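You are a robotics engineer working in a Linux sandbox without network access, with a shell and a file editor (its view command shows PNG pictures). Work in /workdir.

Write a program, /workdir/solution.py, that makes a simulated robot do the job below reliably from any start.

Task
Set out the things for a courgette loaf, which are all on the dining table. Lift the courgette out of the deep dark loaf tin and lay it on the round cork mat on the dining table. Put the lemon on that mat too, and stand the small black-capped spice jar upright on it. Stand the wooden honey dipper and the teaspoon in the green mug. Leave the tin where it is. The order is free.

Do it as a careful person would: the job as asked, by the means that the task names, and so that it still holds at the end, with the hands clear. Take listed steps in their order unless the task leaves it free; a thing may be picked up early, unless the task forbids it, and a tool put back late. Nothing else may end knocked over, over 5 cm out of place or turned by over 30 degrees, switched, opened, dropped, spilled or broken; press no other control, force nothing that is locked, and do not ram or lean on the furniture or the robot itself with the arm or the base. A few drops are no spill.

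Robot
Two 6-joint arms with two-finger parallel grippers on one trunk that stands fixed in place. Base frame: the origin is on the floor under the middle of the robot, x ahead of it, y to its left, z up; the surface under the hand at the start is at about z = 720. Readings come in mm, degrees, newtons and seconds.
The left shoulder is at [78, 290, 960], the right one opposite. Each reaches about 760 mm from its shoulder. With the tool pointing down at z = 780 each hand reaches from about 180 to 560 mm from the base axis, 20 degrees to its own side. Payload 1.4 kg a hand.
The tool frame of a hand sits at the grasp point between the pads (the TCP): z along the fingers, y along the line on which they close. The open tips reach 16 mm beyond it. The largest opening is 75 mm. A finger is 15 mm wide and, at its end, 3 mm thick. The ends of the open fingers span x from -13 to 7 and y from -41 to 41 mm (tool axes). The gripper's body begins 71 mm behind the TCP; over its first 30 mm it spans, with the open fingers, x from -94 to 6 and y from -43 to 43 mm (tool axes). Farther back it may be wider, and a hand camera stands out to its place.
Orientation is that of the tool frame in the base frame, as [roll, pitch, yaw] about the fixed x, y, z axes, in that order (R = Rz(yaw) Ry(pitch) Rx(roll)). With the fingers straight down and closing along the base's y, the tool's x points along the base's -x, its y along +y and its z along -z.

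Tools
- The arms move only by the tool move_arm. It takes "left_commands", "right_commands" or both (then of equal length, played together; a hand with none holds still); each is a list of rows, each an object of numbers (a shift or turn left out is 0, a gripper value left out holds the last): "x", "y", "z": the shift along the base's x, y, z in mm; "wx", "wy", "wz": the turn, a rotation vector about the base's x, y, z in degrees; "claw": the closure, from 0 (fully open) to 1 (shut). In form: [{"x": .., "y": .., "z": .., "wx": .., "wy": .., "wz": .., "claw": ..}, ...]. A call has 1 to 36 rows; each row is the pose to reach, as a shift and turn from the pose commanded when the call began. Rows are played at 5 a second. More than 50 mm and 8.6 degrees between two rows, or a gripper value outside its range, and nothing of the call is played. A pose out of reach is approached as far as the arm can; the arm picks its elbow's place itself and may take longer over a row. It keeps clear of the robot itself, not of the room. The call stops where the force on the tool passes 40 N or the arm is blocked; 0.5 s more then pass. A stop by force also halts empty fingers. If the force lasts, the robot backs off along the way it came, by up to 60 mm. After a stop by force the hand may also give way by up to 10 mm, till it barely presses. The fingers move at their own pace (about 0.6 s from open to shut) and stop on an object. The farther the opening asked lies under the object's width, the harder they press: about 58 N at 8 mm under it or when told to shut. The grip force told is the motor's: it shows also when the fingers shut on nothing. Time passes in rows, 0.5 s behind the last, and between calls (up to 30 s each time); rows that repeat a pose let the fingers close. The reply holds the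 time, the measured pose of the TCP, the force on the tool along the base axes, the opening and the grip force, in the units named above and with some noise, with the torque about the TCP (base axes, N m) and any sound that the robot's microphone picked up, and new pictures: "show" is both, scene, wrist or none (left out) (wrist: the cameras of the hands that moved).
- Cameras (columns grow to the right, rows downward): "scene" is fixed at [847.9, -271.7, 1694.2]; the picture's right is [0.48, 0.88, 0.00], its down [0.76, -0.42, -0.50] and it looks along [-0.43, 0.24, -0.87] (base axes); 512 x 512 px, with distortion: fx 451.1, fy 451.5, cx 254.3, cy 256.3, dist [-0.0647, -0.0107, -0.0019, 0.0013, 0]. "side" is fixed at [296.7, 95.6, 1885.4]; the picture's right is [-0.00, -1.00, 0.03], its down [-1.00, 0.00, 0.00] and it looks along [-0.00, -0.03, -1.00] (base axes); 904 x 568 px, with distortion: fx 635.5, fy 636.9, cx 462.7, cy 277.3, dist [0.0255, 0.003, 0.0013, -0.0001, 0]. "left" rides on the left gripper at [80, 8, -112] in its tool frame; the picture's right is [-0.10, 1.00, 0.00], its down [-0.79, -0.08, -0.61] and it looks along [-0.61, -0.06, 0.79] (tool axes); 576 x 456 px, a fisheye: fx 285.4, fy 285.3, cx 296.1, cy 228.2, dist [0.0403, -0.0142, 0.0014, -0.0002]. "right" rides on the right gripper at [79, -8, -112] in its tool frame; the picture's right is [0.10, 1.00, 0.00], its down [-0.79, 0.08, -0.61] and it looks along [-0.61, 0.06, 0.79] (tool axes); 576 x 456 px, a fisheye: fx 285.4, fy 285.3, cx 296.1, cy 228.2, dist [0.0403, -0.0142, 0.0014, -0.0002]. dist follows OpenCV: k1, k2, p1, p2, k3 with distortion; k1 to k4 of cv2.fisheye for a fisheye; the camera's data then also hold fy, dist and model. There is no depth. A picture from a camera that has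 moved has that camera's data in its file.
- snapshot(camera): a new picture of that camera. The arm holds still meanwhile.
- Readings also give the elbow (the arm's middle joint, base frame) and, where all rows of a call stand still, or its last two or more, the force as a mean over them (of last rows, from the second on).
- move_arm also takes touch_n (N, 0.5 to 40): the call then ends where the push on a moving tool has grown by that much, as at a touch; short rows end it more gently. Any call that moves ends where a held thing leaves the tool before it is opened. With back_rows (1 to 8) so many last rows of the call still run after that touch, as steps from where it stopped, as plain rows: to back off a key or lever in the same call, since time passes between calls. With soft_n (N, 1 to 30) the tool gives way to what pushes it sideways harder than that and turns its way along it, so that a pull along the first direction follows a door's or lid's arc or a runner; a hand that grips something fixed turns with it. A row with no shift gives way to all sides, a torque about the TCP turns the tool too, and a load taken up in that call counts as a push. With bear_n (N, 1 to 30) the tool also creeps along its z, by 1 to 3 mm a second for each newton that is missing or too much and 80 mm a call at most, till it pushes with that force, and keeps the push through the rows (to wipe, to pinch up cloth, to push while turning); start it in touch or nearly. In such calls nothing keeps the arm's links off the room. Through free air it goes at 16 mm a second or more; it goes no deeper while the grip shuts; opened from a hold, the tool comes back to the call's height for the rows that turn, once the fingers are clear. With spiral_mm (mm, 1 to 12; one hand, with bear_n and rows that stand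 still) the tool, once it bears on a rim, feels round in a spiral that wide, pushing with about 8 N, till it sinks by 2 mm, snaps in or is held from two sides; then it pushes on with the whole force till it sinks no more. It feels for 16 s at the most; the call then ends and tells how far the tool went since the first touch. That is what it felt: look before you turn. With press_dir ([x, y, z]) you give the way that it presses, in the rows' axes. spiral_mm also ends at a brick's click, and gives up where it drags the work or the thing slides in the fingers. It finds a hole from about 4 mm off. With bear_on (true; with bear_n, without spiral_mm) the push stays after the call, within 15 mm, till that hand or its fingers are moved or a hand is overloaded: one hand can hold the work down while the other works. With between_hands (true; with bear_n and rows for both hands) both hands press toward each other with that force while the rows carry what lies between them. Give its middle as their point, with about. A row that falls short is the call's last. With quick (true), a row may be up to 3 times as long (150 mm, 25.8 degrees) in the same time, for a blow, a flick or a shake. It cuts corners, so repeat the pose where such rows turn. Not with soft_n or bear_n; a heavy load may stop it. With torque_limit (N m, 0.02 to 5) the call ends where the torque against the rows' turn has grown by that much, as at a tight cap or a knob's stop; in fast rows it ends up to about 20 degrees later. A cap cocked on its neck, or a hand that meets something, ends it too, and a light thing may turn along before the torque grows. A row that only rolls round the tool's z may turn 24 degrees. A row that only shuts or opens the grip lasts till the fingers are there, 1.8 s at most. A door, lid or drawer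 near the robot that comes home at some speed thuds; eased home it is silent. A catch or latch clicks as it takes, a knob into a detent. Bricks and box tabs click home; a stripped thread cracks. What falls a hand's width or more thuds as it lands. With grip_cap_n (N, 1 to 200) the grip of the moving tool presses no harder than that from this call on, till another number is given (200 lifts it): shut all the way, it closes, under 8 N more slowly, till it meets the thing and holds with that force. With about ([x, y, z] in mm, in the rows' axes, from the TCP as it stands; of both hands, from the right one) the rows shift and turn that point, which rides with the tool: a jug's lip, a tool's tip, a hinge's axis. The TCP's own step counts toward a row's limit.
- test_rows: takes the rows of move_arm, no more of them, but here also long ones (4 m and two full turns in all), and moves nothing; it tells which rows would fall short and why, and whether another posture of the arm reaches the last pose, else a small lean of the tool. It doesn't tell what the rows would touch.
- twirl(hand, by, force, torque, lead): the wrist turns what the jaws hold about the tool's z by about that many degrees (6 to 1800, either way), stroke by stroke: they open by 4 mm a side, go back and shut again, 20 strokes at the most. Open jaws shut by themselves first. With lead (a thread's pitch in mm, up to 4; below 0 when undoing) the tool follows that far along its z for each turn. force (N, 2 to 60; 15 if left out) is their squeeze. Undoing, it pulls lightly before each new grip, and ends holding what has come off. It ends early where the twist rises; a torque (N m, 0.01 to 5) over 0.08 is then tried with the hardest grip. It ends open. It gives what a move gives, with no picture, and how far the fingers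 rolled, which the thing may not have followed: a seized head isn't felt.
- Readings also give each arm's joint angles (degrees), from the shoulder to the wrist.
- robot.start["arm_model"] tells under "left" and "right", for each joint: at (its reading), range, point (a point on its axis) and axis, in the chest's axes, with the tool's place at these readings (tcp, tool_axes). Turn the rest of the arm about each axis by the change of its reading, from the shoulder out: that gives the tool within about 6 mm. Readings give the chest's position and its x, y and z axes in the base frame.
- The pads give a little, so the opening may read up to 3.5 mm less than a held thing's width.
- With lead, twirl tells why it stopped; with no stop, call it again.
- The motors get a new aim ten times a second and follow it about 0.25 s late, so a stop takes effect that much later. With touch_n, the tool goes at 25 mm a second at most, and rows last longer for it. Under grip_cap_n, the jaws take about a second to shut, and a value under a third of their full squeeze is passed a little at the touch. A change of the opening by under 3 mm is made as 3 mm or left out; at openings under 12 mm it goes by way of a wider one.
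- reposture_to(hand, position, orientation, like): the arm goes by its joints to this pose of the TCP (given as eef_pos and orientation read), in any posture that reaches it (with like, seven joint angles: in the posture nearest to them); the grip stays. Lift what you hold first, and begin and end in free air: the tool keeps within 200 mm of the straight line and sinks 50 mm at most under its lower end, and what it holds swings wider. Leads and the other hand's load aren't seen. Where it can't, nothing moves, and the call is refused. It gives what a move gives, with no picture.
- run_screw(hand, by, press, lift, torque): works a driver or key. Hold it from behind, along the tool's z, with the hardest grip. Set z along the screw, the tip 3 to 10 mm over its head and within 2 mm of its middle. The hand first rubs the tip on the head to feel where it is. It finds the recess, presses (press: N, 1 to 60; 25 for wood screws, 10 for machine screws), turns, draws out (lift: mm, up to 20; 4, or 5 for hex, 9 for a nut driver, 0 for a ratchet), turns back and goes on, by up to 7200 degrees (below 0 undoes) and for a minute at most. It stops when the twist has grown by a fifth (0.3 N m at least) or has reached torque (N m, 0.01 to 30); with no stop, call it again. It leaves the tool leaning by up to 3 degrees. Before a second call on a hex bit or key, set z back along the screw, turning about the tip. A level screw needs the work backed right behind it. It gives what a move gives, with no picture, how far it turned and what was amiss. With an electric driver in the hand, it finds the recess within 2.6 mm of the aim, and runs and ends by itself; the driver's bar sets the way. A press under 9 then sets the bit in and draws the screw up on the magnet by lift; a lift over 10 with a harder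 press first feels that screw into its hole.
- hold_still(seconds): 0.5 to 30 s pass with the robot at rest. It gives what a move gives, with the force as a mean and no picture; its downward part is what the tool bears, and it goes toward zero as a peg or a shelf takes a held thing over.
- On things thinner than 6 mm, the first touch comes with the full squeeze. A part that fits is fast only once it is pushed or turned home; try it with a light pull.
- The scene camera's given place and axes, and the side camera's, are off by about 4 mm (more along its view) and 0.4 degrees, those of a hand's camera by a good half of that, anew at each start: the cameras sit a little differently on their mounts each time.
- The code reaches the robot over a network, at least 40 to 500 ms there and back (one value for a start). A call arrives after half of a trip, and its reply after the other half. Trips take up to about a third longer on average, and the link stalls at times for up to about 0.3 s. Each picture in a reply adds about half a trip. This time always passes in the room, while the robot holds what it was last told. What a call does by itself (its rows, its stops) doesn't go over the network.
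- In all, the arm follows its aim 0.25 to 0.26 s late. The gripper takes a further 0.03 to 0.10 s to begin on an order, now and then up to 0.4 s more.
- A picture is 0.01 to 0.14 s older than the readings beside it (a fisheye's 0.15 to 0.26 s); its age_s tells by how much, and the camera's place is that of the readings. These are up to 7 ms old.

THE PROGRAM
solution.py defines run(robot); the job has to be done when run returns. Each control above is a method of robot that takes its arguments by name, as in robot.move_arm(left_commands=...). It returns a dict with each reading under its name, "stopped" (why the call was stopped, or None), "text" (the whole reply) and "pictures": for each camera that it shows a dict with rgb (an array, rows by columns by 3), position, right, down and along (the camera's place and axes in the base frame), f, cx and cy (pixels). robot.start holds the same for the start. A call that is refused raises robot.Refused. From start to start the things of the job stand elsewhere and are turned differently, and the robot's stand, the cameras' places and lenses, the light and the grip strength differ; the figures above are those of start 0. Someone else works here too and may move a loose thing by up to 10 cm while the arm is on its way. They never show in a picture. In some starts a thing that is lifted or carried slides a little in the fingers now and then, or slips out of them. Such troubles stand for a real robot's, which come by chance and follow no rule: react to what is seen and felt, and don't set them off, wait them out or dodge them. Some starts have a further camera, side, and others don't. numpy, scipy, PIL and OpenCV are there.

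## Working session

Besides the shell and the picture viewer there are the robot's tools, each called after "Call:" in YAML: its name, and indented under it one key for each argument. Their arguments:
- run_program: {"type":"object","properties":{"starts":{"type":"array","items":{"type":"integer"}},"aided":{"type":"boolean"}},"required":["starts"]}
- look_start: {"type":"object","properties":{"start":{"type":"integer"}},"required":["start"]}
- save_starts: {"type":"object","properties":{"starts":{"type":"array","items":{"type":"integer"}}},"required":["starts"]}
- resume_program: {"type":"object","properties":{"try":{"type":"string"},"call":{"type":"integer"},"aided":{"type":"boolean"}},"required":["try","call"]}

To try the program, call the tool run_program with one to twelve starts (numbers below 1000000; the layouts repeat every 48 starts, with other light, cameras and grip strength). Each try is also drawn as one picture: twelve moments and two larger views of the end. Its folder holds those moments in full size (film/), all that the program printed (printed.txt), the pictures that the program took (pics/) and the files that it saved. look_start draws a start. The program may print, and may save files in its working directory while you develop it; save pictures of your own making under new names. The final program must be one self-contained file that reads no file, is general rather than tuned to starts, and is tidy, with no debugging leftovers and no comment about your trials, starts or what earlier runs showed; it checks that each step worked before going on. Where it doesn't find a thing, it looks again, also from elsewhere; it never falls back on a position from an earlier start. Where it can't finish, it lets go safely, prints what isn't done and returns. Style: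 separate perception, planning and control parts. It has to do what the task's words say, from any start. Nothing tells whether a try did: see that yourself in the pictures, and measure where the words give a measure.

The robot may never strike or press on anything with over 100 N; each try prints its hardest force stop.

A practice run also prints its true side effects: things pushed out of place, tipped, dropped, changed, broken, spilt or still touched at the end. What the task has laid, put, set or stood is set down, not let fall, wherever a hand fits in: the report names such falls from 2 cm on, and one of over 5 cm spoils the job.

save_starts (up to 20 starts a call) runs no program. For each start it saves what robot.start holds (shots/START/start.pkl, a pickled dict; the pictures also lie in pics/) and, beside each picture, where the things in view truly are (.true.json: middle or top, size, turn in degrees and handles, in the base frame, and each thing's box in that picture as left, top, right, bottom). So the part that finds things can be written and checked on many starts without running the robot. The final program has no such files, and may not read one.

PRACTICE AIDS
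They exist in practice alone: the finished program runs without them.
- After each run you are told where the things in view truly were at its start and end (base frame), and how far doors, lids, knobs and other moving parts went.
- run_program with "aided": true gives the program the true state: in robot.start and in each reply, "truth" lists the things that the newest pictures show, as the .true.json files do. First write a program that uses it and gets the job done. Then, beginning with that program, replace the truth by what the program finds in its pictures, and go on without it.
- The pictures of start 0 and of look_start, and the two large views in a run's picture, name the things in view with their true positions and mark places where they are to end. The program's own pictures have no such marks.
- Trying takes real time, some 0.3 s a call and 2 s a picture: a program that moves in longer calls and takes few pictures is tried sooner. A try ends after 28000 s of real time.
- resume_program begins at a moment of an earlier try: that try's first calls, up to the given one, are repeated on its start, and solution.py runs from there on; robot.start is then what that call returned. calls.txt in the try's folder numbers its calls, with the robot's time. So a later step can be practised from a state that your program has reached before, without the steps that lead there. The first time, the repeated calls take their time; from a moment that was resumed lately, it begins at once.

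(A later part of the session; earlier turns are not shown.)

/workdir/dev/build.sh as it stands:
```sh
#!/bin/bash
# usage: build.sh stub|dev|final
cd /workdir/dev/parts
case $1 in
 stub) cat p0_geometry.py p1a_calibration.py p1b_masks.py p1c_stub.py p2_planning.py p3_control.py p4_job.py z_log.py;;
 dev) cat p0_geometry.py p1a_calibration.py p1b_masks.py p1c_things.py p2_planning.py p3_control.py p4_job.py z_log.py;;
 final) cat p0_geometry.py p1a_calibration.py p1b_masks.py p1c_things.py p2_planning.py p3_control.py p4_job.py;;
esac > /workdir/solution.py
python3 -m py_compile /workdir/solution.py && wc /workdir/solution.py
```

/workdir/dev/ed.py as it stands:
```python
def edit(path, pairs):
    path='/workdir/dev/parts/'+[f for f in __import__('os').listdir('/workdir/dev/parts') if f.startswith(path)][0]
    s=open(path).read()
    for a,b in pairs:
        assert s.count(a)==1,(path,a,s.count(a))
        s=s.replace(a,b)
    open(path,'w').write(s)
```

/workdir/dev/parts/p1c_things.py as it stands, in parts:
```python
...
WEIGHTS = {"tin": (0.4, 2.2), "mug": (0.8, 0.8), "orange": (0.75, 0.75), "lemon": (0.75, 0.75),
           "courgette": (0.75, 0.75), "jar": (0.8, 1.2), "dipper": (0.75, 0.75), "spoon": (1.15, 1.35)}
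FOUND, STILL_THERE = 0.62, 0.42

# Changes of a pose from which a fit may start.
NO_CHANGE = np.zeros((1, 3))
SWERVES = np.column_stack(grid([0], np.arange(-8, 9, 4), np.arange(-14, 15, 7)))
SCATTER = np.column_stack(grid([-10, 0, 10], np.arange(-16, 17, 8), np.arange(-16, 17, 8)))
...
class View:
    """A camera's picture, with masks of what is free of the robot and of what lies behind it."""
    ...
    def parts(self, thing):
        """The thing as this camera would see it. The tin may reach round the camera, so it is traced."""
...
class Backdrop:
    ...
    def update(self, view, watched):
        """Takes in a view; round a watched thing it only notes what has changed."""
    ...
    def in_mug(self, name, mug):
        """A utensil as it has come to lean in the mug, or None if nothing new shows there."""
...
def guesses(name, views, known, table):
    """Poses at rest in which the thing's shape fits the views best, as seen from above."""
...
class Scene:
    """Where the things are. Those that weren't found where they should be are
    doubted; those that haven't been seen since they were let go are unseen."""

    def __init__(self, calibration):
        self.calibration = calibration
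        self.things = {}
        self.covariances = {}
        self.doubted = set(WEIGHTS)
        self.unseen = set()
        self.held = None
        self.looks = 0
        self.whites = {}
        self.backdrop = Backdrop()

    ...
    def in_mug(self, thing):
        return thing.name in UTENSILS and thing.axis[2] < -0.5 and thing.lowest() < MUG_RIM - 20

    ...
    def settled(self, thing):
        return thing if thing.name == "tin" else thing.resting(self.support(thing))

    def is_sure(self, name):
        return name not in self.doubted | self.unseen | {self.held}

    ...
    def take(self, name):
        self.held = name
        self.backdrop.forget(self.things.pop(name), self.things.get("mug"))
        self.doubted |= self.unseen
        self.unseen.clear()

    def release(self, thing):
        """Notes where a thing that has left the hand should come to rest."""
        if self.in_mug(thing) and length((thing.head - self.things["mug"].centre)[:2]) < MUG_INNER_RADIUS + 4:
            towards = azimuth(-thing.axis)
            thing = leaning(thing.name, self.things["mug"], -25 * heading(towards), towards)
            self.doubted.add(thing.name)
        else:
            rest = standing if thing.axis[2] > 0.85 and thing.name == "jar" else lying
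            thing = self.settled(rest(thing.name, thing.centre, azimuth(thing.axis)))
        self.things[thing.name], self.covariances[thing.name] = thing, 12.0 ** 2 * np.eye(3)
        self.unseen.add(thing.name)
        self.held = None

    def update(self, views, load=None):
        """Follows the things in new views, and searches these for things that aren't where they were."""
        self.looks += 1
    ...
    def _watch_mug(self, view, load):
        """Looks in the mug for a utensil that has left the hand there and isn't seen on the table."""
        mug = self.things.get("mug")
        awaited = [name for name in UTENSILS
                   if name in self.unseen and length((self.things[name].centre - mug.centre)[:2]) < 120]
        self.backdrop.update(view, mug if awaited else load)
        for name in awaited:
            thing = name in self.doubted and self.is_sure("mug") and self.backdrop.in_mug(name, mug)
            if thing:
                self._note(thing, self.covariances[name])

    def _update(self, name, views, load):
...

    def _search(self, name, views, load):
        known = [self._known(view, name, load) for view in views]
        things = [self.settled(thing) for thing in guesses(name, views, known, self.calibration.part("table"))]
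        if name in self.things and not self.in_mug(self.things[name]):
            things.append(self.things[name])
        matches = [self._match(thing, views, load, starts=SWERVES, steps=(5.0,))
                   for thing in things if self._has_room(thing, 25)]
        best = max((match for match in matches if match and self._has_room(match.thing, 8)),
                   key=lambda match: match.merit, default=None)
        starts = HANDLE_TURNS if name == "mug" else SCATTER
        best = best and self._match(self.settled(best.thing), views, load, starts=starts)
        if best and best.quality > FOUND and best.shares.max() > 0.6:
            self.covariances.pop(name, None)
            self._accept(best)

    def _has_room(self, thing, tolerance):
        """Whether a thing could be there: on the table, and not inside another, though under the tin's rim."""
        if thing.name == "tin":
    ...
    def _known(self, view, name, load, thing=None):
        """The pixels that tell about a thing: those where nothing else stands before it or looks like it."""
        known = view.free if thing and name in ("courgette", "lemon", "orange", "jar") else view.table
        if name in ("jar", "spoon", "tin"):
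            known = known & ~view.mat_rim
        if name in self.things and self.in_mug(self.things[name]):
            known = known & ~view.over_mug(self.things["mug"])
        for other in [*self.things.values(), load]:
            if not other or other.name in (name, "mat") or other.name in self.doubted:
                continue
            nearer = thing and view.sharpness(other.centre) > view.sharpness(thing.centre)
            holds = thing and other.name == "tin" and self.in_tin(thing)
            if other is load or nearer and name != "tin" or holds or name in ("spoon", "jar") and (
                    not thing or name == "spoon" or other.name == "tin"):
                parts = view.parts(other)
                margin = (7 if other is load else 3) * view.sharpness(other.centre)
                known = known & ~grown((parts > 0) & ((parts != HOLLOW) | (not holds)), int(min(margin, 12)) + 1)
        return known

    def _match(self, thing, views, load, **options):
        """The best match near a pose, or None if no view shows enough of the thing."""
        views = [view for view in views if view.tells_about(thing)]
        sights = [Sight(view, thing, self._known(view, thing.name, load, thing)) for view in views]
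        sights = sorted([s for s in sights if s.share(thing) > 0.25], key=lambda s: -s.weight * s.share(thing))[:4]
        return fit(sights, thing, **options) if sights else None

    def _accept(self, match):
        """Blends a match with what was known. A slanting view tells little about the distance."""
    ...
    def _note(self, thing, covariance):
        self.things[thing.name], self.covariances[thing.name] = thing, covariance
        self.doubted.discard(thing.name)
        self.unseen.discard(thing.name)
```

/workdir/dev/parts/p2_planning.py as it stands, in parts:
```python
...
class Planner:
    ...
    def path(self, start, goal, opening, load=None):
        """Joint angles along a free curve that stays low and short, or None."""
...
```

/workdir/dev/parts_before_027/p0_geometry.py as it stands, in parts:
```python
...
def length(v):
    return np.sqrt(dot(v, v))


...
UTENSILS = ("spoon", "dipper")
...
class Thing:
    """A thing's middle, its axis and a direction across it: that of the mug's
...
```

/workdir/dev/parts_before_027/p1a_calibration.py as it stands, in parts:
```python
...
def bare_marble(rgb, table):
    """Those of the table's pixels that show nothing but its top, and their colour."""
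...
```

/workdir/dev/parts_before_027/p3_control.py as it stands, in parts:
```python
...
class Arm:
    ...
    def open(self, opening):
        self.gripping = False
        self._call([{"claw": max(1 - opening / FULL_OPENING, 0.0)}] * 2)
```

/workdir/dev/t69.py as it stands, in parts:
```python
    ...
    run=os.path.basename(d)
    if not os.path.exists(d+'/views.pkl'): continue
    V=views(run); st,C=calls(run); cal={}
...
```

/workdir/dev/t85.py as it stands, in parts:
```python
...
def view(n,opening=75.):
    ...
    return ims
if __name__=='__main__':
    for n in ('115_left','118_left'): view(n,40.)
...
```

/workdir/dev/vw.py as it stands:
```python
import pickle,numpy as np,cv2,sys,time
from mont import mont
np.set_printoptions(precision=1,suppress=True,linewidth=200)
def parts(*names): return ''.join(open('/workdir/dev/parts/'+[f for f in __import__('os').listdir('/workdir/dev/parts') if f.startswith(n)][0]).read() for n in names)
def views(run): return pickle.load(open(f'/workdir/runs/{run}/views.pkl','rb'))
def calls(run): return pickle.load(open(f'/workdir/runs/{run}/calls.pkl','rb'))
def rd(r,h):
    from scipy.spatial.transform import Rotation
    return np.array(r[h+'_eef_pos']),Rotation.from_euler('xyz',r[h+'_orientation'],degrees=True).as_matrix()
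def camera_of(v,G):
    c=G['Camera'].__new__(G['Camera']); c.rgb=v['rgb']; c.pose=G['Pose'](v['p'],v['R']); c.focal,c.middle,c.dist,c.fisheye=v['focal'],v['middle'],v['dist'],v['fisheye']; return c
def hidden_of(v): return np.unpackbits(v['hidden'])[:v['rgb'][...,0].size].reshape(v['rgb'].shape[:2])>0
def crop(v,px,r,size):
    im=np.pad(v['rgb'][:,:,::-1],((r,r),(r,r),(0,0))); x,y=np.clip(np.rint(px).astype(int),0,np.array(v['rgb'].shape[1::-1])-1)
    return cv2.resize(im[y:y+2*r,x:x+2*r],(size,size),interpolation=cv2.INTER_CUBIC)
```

View /workdir/dev/a.png

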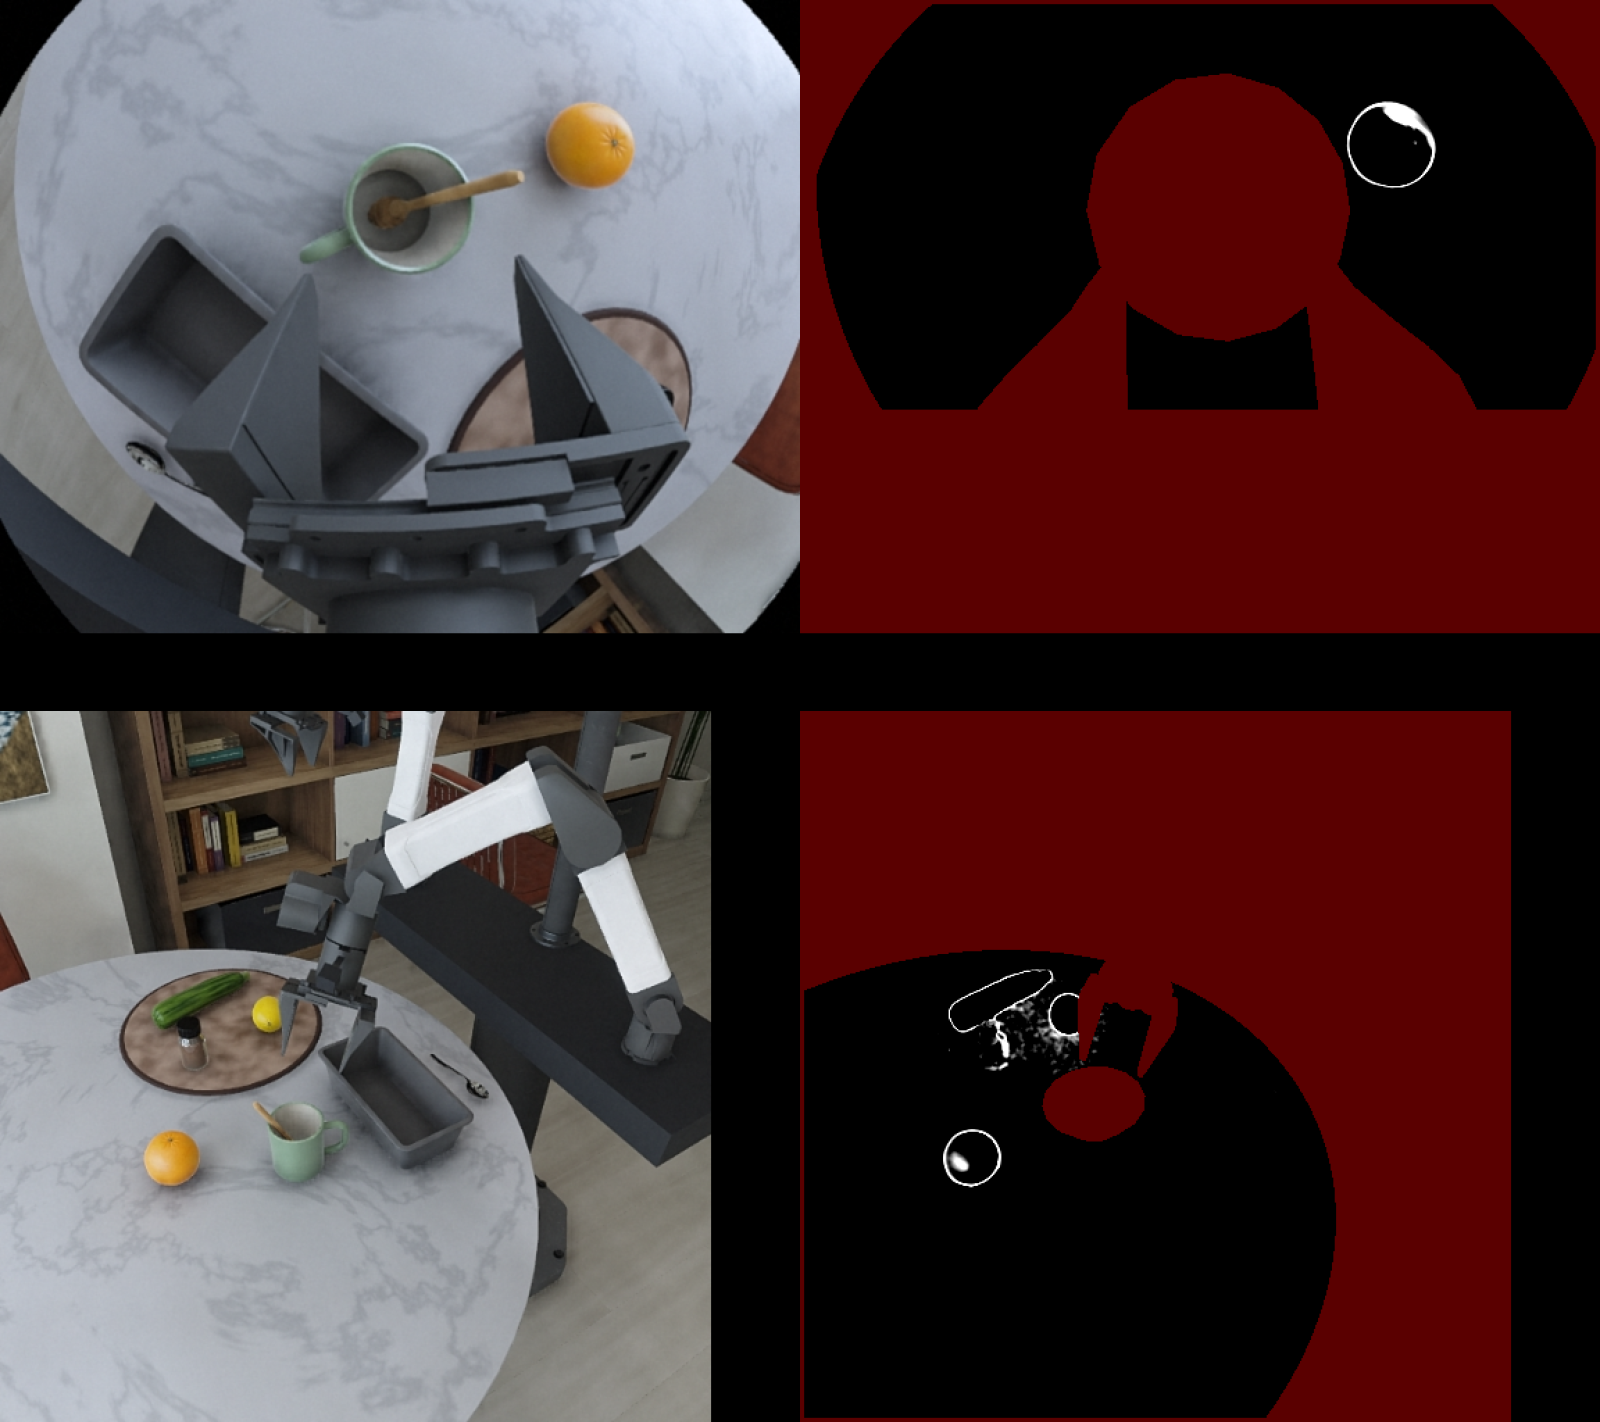

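```bash
cd /workdir/dev; cp -r parts parts_before_029; cat > t87.py <<'EOF'
# phantoms: best search quality for a utensil that is in the mug; and qualities where it lies on the table
import sys
from data import *
import multiprocessing as mp
def src(d,*names): return ''.join(open(f'/workdir/dev/{d}/'+[f for f in os.listdir('/workdir/dev/'+d) if f.startswith(n)][0]).read() for n in names)
exec(src(sys.argv[1],'p0','p1a','p1b','p1c_th'))
cv2.setNumThreads(1)
class Cal:
    v=None
    def part(s,k): return s.v[k]
    def edge_room(s,xy): return s.v['table'][2]-length(xy-s.v['table'][:2])
def rebuild(V,idx,after):
    cal=Cal(); cal.v=V[after]; sc=Scene(cal); vs=[]
    sc.things={k:Thing(**t) for k,t in V[after]['things'].items()}; sc.doubted=set(V[after]['doubted'])
    for i in idx:
        v=V[i]; view=View(v['name'],camera_of(v,globals()),hidden_of(v),cal)
        m=view.marble&(sum(view.parts(t) for t in sc.things.values() if t.name!='mat')==0)
        if m.sum()<3000: return None,None
        view.white=bare_marble(v['rgb'],m)[1]; vs.append(view)
    return sc,vs
def best(sc,name,vs):
    known=[sc._known(v,name,None) for v in vs]
    things=[sc.settled(t) for t in guesses(name,vs,known,sc.calibration.part('table'))]
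    ms=[sc._match(t,vs,None,starts=SWERVES,steps=(5.,)) for t in things if sc._has_room(t,25)]
    b=max((m for m in ms if m and sc._has_room(m.thing,8)),key=lambda m:m.merit,default=None)
    b=b and sc._match(sc.settled(b.thing),vs,None,starts=SCATTER)
    return b if b and b.shares.max()>.6 else None
def one(run):
    V=views(run); out=[]; name=sys.argv[2]
    looks={}
    for i,v in enumerate(V): looks.setdefault(v['look'],[]).append(i)
    n=0
    for k,idx in looks.items():
        after=min(idx[-1]+1,len(V)-1)
        if name not in V[after]['things'] or name in V[after]['doubted'] or any(a['load'] for a in V[idx[0]]['arms'].values()) or V[idx[-1]]['name']!='scene' and k>0: continue
        th=Thing(**V[after]['things'][name]); mug=th.axis[2]<-.5
        sc,vs=rebuild(V,idx,after)
        if sc is None: continue
        b=best(sc,name,vs)
        out.append((run,idx[0],bool(mug),b.quality if b else 0.,float(length(b.thing.centre-th.centre)) if b else 999.,b.thing.centre if b else None))
    return out
if __name__=='__main__':
    runs=[os.path.basename(d) for d in sorted(glob.glob('/workdir/runs/02[2-68]_*')) if os.path.exists(d+'/views.pkl')]
    with mp.Pool(os.cpu_count()) as p: R=sum(p.map(one,runs,1),[])
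    pickle.dump(R,open(f'ph_{sys.argv[1]}_{sys.argv[2]}.pkl','wb'))
    M=[r for r in R if r[2]]; T=[r for r in R if not r[2]]
    print('in mug',len(M),'top phantoms',[(r[0],r[1],round(r[3],2),r[5]) for r in sorted(M,key=lambda r:-r[3])[:8]])
    print('on table',len(T),'found',sum(r[3]>FOUND and r[4]<20 for r in T),'wrong',[(r[0],r[1],round(r[3],2),r[5]) for r in T if r[3]>FOUND and r[4]>=20],'survey misses',[(r[0],round(r[3],2)) for r in T if r[1]==0 and not(r[3]>FOUND and r[4]<20)])
EOF
python3 - <<'EOF'
from ed import edit
edit('p1c_th',[
("""FOUND, STILL_THERE = 0.62, 0.42
""","""FOUND, STILL_THERE = 0.62, 0.42

# The things whose parts or blurred outlines may pass for another.
LOOKALIKES = {"spoon": set(WEIGHTS), "jar": {"tin"}, "dipper": {"courgette", "lemon", "orange", "jar"}}
"""),
("""            if other is load or nearer and name != "tin" or holds or name in ("spoon", "jar") and (
                    not thing or name == "spoon" or other.name == "tin"):
""","""            misleads = other.name in LOOKALIKES.get(name, ()) or name == "jar" and not thing
            if other is load or nearer and name != "tin" or holds or misleads:
"""),
("""    doubted; those that haven't been seen since they were let go are unseen.\"\"\"
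""","""    doubted; those that haven't been seen since they were let go are unseen.
    A utensil that has left the hand near the mug is awaited there.\"\"\"
"""),
("""        self.held = None
        self.looks = 0
""","""        self.held = self.awaited = None
        self.looks = 0
"""),
("""        self.held = name
        self.backdrop.forget""","""        self.held, self.awaited = name, None
        self.backdrop.forget"""),
("""        self.unseen.add(thing.name)
        self.held = None
""","""        self.unseen.add(thing.name)
        self.held = None
        if thing.name in UTENSILS and length((thing.centre - self.things["mug"].centre)[:2]) < 120:
            self.awaited = thing.name
"""),
("""        \"\"\"Looks in the mug for a utensil that has left the hand there and isn't seen on the table.\"\"\"
        mug = self.things.get("mug")
        awaited = [name for name in UTENSILS
                   if name in self.unseen and length((self.things[name].centre - mug.centre)[:2]) < 120]
        self.backdrop.update(view, mug if awaited else load)
        for name in awaited:
            thing = name in self.doubted and self.is_sure("mug") and self.backdrop.in_mug(name, mug)
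            if thing:
                self._note(thing, self.covariances[name])
""","""        \"\"\"Looks in the mug for the awaited utensil, if that isn't seen on the table.\"\"\"
        mug, name = self.things.get("mug"), self.awaited if self.awaited in self.unseen else None
        self.backdrop.update(view, mug if name else load)
        thing = name in self.doubted and self.is_sure("mug") and self.backdrop.in_mug(name, mug)
        if thing:
            self._note(thing, self.covariances[name])
"""),
("""    def _search(self, name, views, load):
""","""    def _search(self, name, views, load):
        \"\"\"Looks for a thing all over the table. An awaited utensil counts as there only at a second sight.\"\"\"
"""),
("""        if best and best.quality > FOUND and best.shares.max() > 0.6:
            self.covariances.pop(name, None)
            self._accept(best)
""","""        if best and best.quality > FOUND and best.shares.max() > 0.6:
            unconfirmed = self.unseen & {name} & {self.awaited}
            self.covariances.pop(name, None)
            self._accept(best)
            self.unseen |= unconfirmed
"""),
])
EOF
nproc; time python3 t87.py parts_before_029 dipper; time python3 t87.py parts dipper
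```

```text
2
in mug 165 top phantoms [('023_start109', 60, np.float64(0.52), array([ 567.3, -314.9,  734.5])), ('024_start124', 74, np.float64(0.51), array([ 510.5, -278.2,  734.5])), ('024_start124', 87, np.float64(0.51), array([ 510.5, -277.9,  734.5])), ('024_start124', 54, np.float64(0.51), array([ 507.6, -278.3,  734.5])), ('024_start124', 56, np.float64(0.5), array([ 518.4, -277.4,  734.5])), ('024_start124', 72, np.float64(0.5), array([ 508. , -278.3,  734.5])), ('023_start115', 59, np.float64(0.49), array([ 542. , -269.6,  734.5])), ('024_start120', 43, np.float64(0.49), array([ 523.6, -327.1,  734.5]))]
on table 210 found 195 wrong [] survey misses []
Still running in the background as job /tmp/bash_jobs.1000/c50e43152a8b (pid 9523).
real	9m26.268s
user	18m26.319s
sys	0m3.592s
```

```bash
cat /tmp/bash_jobs.1000/c50e43152a8b/stdout /tmp/bash_jobs.1000/c50e43152a8b/stderr
```

```text
2
in mug 165 top phantoms [('023_start109', 60, np.float64(0.52), array([ 567.3, -314.9,  734.5])), ('024_start124', 74, np.float64(0.51), array([ 510.5, -278.2,  734.5])), ('024_start124', 87, np.float64(0.51), array([ 510.5, -277.9,  734.5])), ('024_start124', 54, np.float64(0.51), array([ 507.6, -278.3,  734.5])), ('024_start124', 56, np.float64(0.5), array([ 518.4, -277.4,  734.5])), ('024_start124', 72, np.float64(0.5), array([ 508. , -278.3,  734.5])), ('023_start115', 59, np.float64(0.49), array([ 542. , -269.6,  734.5])), ('024_start120', 43, np.float64(0.49), array([ 523.6, -327.1,  734.5]))]
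on table 210 found 195 wrong [] survey misses []
in mug 165 top phantoms [('023_start109', 62, np.float64(0.36), array([ 507.3, -330.7,  734.5])), ('022_start100', 56, np.float64(0.33), array([ 514.7, -339.8,  734.5])), ('024_start127', 56, np.float64(0.32), array([ 513.5, -214.3,  734.5])), ('022_start106', 92, np.float64(0.31), array([ 511.9, -254.2,  734.5])), ('023_start109', 43, np.float64(0.3), array([ 513.2, -328.1,  734.5])), ('024_start127', 54, np.float64(0.3), array([ 514.6, -214.8,  734.5])), ('022_start100', 43, np.float64(0.3), array([ 513.9, -342.1,  734.5])), ('025_start137', 56, np.float64(0.29), array([ 490. , -287. ,  734.5]))]
on table 210 found 195 wrong [] survey misses []

real	9m26.268s
user	18m26.319s
sys	0m3.592s

real	8m23.074s
user	16m21.945s
sys	0m3.468s
```

```bash
cd /workdir/dev; ./build.sh final; awk 'length>120' ../solution.py | wc -l; python3 -m pyflakes ../solution.py 2>&1 | head; diff final_027.py ../solution.py; grep -n "open(\|pickle\|truth" ../solution.py
```

```text
  2358  13587 117802 /workdir/solution.py
0
python3.13: No module named pyflakes
844a845,847
> # The things whose parts or blurred outlines may pass for another.
> LOOKALIKES = {"spoon": set(WEIGHTS), "jar": {"tin"}, "dipper": {"courgette", "lemon", "orange", "jar"}}
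> 
1183c1186,1187
<     doubted; those that haven't been seen since they were let go are unseen."""
---
>     doubted; those that haven't been seen since they were let go are unseen.
>     A utensil that has left the hand near the mug is awaited there."""
1191c1195
<         self.held = None
---
>         self.held = self.awaited = None
1233c1237
<         self.held = name
---
>         self.held, self.awaited = name, None
1249a1254,1255
>         if thing.name in UTENSILS and length((thing.centre - self.things["mug"].centre)[:2]) < 120:
>             self.awaited = thing.name
1269,1277c1275,1280
<         """Looks in the mug for a utensil that has left the hand there and isn't seen on the table."""
<         mug = self.things.get("mug")
<         awaited = [name for name in UTENSILS
<                    if name in self.unseen and length((self.things[name].centre - mug.centre)[:2]) < 120]
<         self.backdrop.update(view, mug if awaited else load)
<         for name in awaited:
<             thing = name in self.doubted and self.is_sure("mug") and self.backdrop.in_mug(name, mug)
<             if thing:
<                 self._note(thing, self.covariances[name])
---
>         """Looks in the mug for the awaited utensil, if that isn't seen on the table."""
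>         mug, name = self.things.get("mug"), self.awaited if self.awaited in self.unseen else None
>         self.backdrop.update(view, mug if name else load)
>         thing = name in self.doubted and self.is_sure("mug") and self.backdrop.in_mug(name, mug)
>         if thing:
>             self._note(thing, self.covariances[name])
1292a1296
>         """Looks for a thing all over the table. An awaited utensil counts as there only at a second sight."""
1303a1308
>             unconfirmed = self.unseen & {name} & {self.awaited}
1305a1311
>             self.unseen |= unconfirmed
1330,1331c1336,1337
<             if other is load or nearer and name != "tin" or holds or name in ("spoon", "jar") and (
<                     not thing or name == "spoon" or other.name == "tin"):
---
>             misleads = other.name in LOOKALIKES.get(name, ()) or name == "jar" and not thing
>             if other is load or nearer and name != "tin" or holds or misleads:
2027:    def open(self, opening):
2312:                arm.open(max(release_opening(name), arm.opening + 6))
```

Call:
run_program:
  starts: [2001,2004,2007,2010,2013,2016,2019,2022,2025,2028,2031,2034]

```text
start 2001: the program ran to its end; ended at 271 s after 159 calls; force stops 0; side effects: none; picture: runs/029_start2001/film.png
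truly, at the start (base frame, mm): courgette middle [420.0, 110.0, 747.0], turned -90.0 degrees; round place mat middle [560.0, -230.0, 723.0], turned -90.0 degrees; lemon middle [309.0, -191.0, 748.0], turned 138.0 degrees; jar of cinnamon middle [661.0, 1.0, 762.0], turned -29.0 degrees; honey dipper middle [554.0, 323.0, 732.0], turned -133.0 degrees; stoneware mug middle [618.0, 118.0, 764.0], turned -143.0 degrees; teaspoon middle [289.0, 59.0, 727.0], turned 91.0 degrees; loaf tin middle [420.0, 110.0, 755.0], turned -90.0 degrees
truly, at the end (base frame, mm): courgette middle [562.0, -301.0, 749.0], turned -165.0 degrees; round place mat middle [560.0, -230.0, 723.0], turned -90.0 degrees; lemon middle [496.0, -181.0, 754.0], turned 94.0 degrees; jar of cinnamon middle [616.0, -156.0, 768.0], turned -35.0 degrees; honey dipper middle [644.0, 113.0, 786.0], turned 77.0 degrees; stoneware mug middle [618.0, 118.0, 764.0], turned -143.0 degrees; teaspoon middle [651.0, 134.0, 786.0], turned 178.0 degrees

start 2004: the program ran to its end; ended at 267 s after 151 calls; force stops 0; side effects: none; picture: runs/029_start2004/film.png
truly, at the start (base frame, mm): courgette middle [420.0, 110.0, 747.0], turned -90.0 degrees; round place mat middle [560.0, -230.0, 723.0], turned -90.0 degrees; lemon middle [320.0, -106.0, 748.0], turned -137.0 degrees; jar of cinnamon middle [628.0, 33.0, 762.0], turned -10.0 degrees; honey dipper middle [594.0, 308.0, 732.0], turned -129.0 degrees; stoneware mug middle [595.0, 132.0, 764.0], turned 21.0 degrees; teaspoon middle [277.0, 93.0, 727.0], turned 44.0 degrees; loaf tin middle [420.0, 110.0, 755.0], turned -90.0 degrees
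truly, at the end (base frame, mm): courgette middle [562.0, -299.0, 749.0], turned -164.0 degrees; round place mat middle [560.0, -230.0, 723.0], turned -90.0 degrees; lemon middle [490.0, -180.0, 754.0], turned -148.0 degrees; jar of cinnamon middle [612.0, -154.0, 768.0], turned -14.0 degrees; honey dipper middle [582.0, 111.0, 785.0], turned 68.0 degrees; stoneware mug middle [595.0, 132.0, 764.0], turned 21.0 degrees; teaspoon middle [594.0, 124.0, 785.0], turned 173.0 degrees

start 2007: the program ran to its end; ended at 260 s after 152 calls; force stops 0; side effects: none; picture: runs/029_start2007/film.png
truly, at the start (base frame, mm): courgette middle [370.0, 110.0, 747.0], turned -90.0 degrees; round place mat middle [510.0, -230.0, 723.0], turned -90.0 degrees; lemon middle [271.0, -102.0, 748.0], turned 49.0 degrees; jar of cinnamon middle [521.0, -7.0, 762.0], turned -46.0 degrees; honey dipper middle [519.0, 371.0, 732.0], turned 27.0 degrees; stoneware mug middle [582.0, 255.0, 764.0], turned 90.0 degrees; teaspoon middle [260.0, 116.0, 727.0], turned -90.0 degrees; loaf tin middle [370.0, 110.0, 755.0], turned -90.0 degrees
truly, at the end (base frame, mm): courgette middle [509.0, -300.0, 749.0], turned -164.0 degrees; round place mat middle [510.0, -230.0, 723.0], turned -90.0 degrees; lemon middle [433.0, -183.0, 754.0], turned 33.0 degrees; jar of cinnamon middle [558.0, -157.0, 768.0], turned -66.0 degrees; honey dipper middle [588.0, 222.0, 786.0], turned 141.0 degrees; stoneware mug middle [582.0, 255.0, 764.0], turned 90.0 degrees; teaspoon middle [578.0, 225.0, 782.0], turned 66.0 degrees

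start 2010: the program ran to its end; ended at 464 s after 243 calls; force stops 0; side effects: none; picture: runs/029_start2010/film.png
truly, at the start (base frame, mm): courgette middle [370.0, 60.0, 747.0], turned -90.0 degrees; round place mat middle [510.0, -280.0, 723.0], turned -90.0 degrees; lemon middle [261.0, -163.0, 748.0], turned 34.0 degrees; jar of cinnamon middle [548.0, 14.0, 762.0], turned 168.0 degrees; honey dipper middle [368.0, 215.0, 732.0], turned -180.0 degrees; stoneware mug middle [583.0, 177.0, 764.0], turned -9.0 degrees; teaspoon middle [246.0, 31.0, 727.0], turned 86.0 degrees; loaf tin middle [370.0, 60.0, 755.0], turned -90.0 degrees
truly, at the end (base frame, mm): courgette middle [509.0, -351.0, 749.0], turned -179.0 degrees; round place mat middle [510.0, -280.0, 723.0], turned -90.0 degrees; lemon middle [438.0, -231.0, 754.0], turned -15.0 degrees; jar of cinnamon middle [560.0, -208.0, 768.0], turned 153.0 degrees; honey dipper middle [573.0, 169.0, 786.0], turned 174.0 degrees; stoneware mug middle [583.0, 177.0, 764.0], turned -9.0 degrees; teaspoon middle [586.0, 182.0, 788.0], turned 157.0 degrees

start 2013: the program ran to its end; ended at 282 s after 168 calls; force stops 0; side effects: none; picture: runs/029_start2013/film.png
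truly, at the start (base frame, mm): courgette middle [370.0, 110.0, 747.0], turned -90.0 degrees; round place mat middle [510.0, -230.0, 723.0], turned -90.0 degrees; lemon middle [249.0, -89.0, 748.0], turned 90.0 degrees; jar of cinnamon middle [601.0, 17.0, 762.0], turned -85.0 degrees; honey dipper middle [450.0, 385.0, 732.0], turned -44.0 degrees; stoneware mug middle [522.0, 130.0, 764.0], turned 159.0 degrees; teaspoon middle [228.0, 97.0, 727.0], turned 93.0 degrees; loaf tin middle [370.0, 110.0, 755.0], turned -90.0 degrees
truly, at the end (base frame, mm): courgette middle [508.0, -300.0, 749.0], turned -165.0 degrees; round place mat middle [510.0, -230.0, 723.0], turned -90.0 degrees; lemon middle [434.0, -185.0, 754.0], turned 62.0 degrees; jar of cinnamon middle [564.0, -155.0, 768.0], turned -83.0 degrees; honey dipper middle [538.0, 112.0, 784.0], turned 71.0 degrees; stoneware mug middle [522.0, 130.0, 764.0], turned 159.0 degrees; teaspoon middle [545.0, 135.0, 785.0], turned -132.0 degrees
jar: it slipped from the fingers
spoon: a move was stopped: stopped in row 1 (left hand): the held thing left the tool; the commanded pose is now the measured one

start 2016: the program ran to its end; ended at 482 s after 228 calls; force stops 0; side effects: none; picture: runs/029_start2016/film.png
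truly, at the start (base frame, mm): courgette middle [320.0, 110.0, 747.0], turned -90.0 degrees; round place mat middle [460.0, -230.0, 723.0], turned -90.0 degrees; lemon middle [192.0, 9.0, 748.0], turned 132.0 degrees; jar of cinnamon middle [483.0, -5.0, 762.0], turned -145.0 degrees; honey dipper middle [389.0, 338.0, 732.0], turned -171.0 degrees; stoneware mug middle [491.0, 182.0, 764.0], turned -64.0 degrees; teaspoon middle [200.0, 100.0, 727.0], turned 0.0 degrees; loaf tin middle [320.0, 110.0, 755.0], turned -90.0 degrees; orange middle [650.0, 50.0, 755.0], turned -90.0 degrees
truly, at the end (base frame, mm): courgette middle [465.0, -302.0, 749.0], turned -180.0 degrees; round place mat middle [460.0, -230.0, 723.0], turned -90.0 degrees; lemon middle [412.0, -156.0, 754.0], turned 78.0 degrees; jar of cinnamon middle [507.0, -158.0, 768.0], turned -153.0 degrees; honey dipper middle [492.0, 181.0, 791.0], turned 87.0 degrees; stoneware mug middle [491.0, 182.0, 764.0], turned -64.0 degrees; teaspoon middle [494.0, 192.0, 783.0], turned 142.0 degrees
spoon: it slipped from the fingers

start 2019: the program ran to its end; ended at 297 s after 160 calls; force stops 0; side effects: none; picture: runs/029_start2019/film.png
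truly, at the start (base frame, mm): courgette middle [420.0, 60.0, 747.0], turned -90.0 degrees; round place mat middle [560.0, -280.0, 723.0], turned -90.0 degrees; lemon middle [324.0, -158.0, 748.0], turned -177.0 degrees; jar of cinnamon middle [599.0, -21.0, 762.0], turned 41.0 degrees; honey dipper middle [608.0, 296.0, 732.0], turned -162.0 degrees; stoneware mug middle [631.0, 145.0, 764.0], turned 87.0 degrees; teaspoon middle [286.0, 63.0, 727.0], turned 105.0 degrees; loaf tin middle [420.0, 60.0, 755.0], turned -90.0 degrees
truly, at the end (base frame, mm): courgette middle [562.0, -352.0, 749.0], turned -165.0 degrees; round place mat middle [560.0, -280.0, 723.0], turned -90.0 degrees; lemon middle [488.0, -235.0, 754.0], turned 137.0 degrees; jar of cinnamon middle [614.0, -207.0, 768.0], turned 24.0 degrees; honey dipper middle [636.0, 118.0, 785.0], turned 149.0 degrees; stoneware mug middle [631.0, 145.0, 764.0], turned 87.0 degrees; teaspoon middle [648.0, 125.0, 786.0], turned 133.0 degrees
spoon: it isn't where it was

start 2022: the program ran to its end; ended at 305 s after 159 calls; force stops 0; side effects: none; picture: runs/029_start2022/film.png
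truly, at the start (base frame, mm): courgette middle [320.0, 160.0, 747.0], turned -90.0 degrees; round place mat middle [460.0, -180.0, 723.0], turned -90.0 degrees; lemon middle [207.0, -127.0, 748.0], turned 0.0 degrees; jar of cinnamon middle [528.0, 46.0, 762.0], turned 107.0 degrees; honey dipper middle [400.0, 341.0, 732.0], turned 170.0 degrees; stoneware mug middle [541.0, 193.0, 764.0], turned -87.0 degrees; teaspoon middle [178.0, 180.0, 727.0], turned -101.0 degrees; loaf tin middle [320.0, 160.0, 755.0], turned -90.0 degrees; orange middle [650.0, 100.0, 755.0], turned -90.0 degrees
truly, at the end (base frame, mm): courgette middle [463.0, -249.0, 749.0], turned -180.0 degrees; round place mat middle [460.0, -180.0, 723.0], turned -90.0 degrees; lemon middle [389.0, -127.0, 754.0], turned -74.0 degrees; jar of cinnamon middle [515.0, -105.0, 768.0], turned 108.0 degrees; honey dipper middle [552.0, 203.0, 787.0], turned 94.0 degrees; stoneware mug middle [541.0, 193.0, 764.0], turned -87.0 degrees; teaspoon middle [554.0, 209.0, 784.0], turned 179.0 degrees
jar: it isn't where it was

start 2025: the program ran to its end; ended at 358 s after 164 calls; force stops 0; side effects: none; picture: runs/029_start2025/film.png
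truly, at the start (base frame, mm): courgette middle [370.0, 160.0, 747.0], turned -90.0 degrees; round place mat middle [510.0, -180.0, 723.0], turned -90.0 degrees; lemon middle [208.0, -3.0, 748.0], turned -50.0 degrees; jar of cinnamon middle [488.0, 46.0, 762.0], turned 78.0 degrees; honey dipper middle [412.0, 414.0, 732.0], turned 31.0 degrees; stoneware mug middle [564.0, 322.0, 764.0], turned 79.0 degrees; teaspoon middle [238.0, 156.0, 727.0], turned -94.0 degrees; loaf tin middle [370.0, 160.0, 755.0], turned -90.0 degrees
truly, at the end (base frame, mm): courgette middle [512.0, -252.0, 749.0], turned -165.0 degrees; round place mat middle [510.0, -180.0, 723.0], turned -90.0 degrees; lemon middle [437.0, -104.0, 754.0], turned -87.0 degrees; jar of cinnamon middle [560.0, -110.0, 768.0], turned 51.0 degrees; honey dipper middle [573.0, 310.0, 784.0], turned -128.0 degrees; stoneware mug middle [564.0, 322.0, 764.0], turned 79.0 degrees; teaspoon middle [557.0, 292.0, 783.0], turned 94.0 degrees
spoon: it isn't where it was

start 2028: the program ran to its end; ended at 350 s after 169 calls; force stops 0; side effects: none; picture: runs/029_start2028/film.png
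truly, at the start (base frame, mm): courgette middle [420.0, 110.0, 747.0], turned -90.0 degrees; round place mat middle [560.0, -230.0, 723.0], turned -90.0 degrees; lemon middle [293.0, -122.0, 748.0], turned 36.0 degrees; jar of cinnamon middle [646.0, 59.0, 762.0], turned 70.0 degrees; honey dipper middle [538.0, 366.0, 732.0], turned -167.0 degrees; stoneware mug middle [653.0, 201.0, 764.0], turned -87.0 degrees; teaspoon middle [283.0, 117.0, 727.0], turned -56.0 degrees; loaf tin middle [420.0, 110.0, 755.0], turned -90.0 degrees
truly, at the end (base frame, mm): courgette middle [560.0, -301.0, 749.0], turned -165.0 degrees; round place mat middle [560.0, -230.0, 723.0], turned -90.0 degrees; lemon middle [484.0, -183.0, 754.0], turned 16.0 degrees; jar of cinnamon middle [614.0, -181.0, 768.0], turned 60.0 degrees; honey dipper middle [667.0, 222.0, 787.0], turned 141.0 degrees; stoneware mug middle [653.0, 201.0, 764.0], turned -87.0 degrees; teaspoon middle [664.0, 226.0, 783.0], turned -128.0 degrees
spoon: the fingers didn't get it

start 2031: the program ran to its end; ended at 312 s after 152 calls; force stops 0; side effects: none; picture: runs/029_start2031/film.png
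truly, at the start (base frame, mm): courgette middle [370.0, 110.0, 747.0], turned -90.0 degrees; round place mat middle [510.0, -230.0, 723.0], turned -90.0 degrees; lemon middle [245.0, -5.0, 748.0], turned 82.0 degrees; jar of cinnamon middle [569.0, 8.0, 762.0], turned 38.0 degrees; honey dipper middle [512.0, 381.0, 732.0], turned -109.0 degrees; stoneware mug middle [634.0, 178.0, 764.0], turned 59.0 degrees; teaspoon middle [250.0, 179.0, 727.0], turned -72.0 degrees; loaf tin middle [370.0, 110.0, 755.0], turned -90.0 degrees
truly, at the end (base frame, mm): courgette middle [510.0, -302.0, 749.0], turned 179.0 degrees; round place mat middle [510.0, -230.0, 723.0], turned -90.0 degrees; lemon middle [435.0, -183.0, 754.0], turned 46.0 degrees; jar of cinnamon middle [561.0, -156.0, 768.0], turned 40.0 degrees; honey dipper middle [641.0, 168.0, 789.0], turned -171.0 degrees; stoneware mug middle [634.0, 178.0, 764.0], turned 59.0 degrees; teaspoon middle [642.0, 157.0, 790.0], turned -130.0 degrees

start 2034: the program ran to its end; ended at 268 s after 156 calls; force stops 0; side effects: loaf tin was to be left alone; picture: runs/029_start2034/film.png
truly, at the start (base frame, mm): courgette middle [370.0, 110.0, 747.0], turned -90.0 degrees; round place mat middle [510.0, -230.0, 723.0], turned -90.0 degrees; lemon middle [203.0, -34.0, 748.0], turned 62.0 degrees; jar of cinnamon middle [494.0, 22.0, 762.0], turned 116.0 degrees; honey dipper middle [528.0, 281.0, 732.0], turned -48.0 degrees; stoneware mug middle [672.0, 160.0, 764.0], turned 17.0 degrees; teaspoon middle [256.0, 121.0, 727.0], turned -97.0 degrees; loaf tin middle [370.0, 110.0, 755.0], turned -90.0 degrees
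truly, at the end (base frame, mm): courgette middle [508.0, -302.0, 749.0], turned 179.0 degrees; round place mat middle [510.0, -230.0, 723.0], turned -90.0 degrees; lemon middle [438.0, -180.0, 754.0], turned 7.0 degrees; jar of cinnamon middle [559.0, -157.0, 768.0], turned 78.0 degrees; honey dipper middle [667.0, 158.0, 785.0], turned -166.0 degrees; stoneware mug middle [672.0, 160.0, 764.0], turned 17.0 degrees; teaspoon middle [677.0, 165.0, 792.0], turned 172.0 degrees
```

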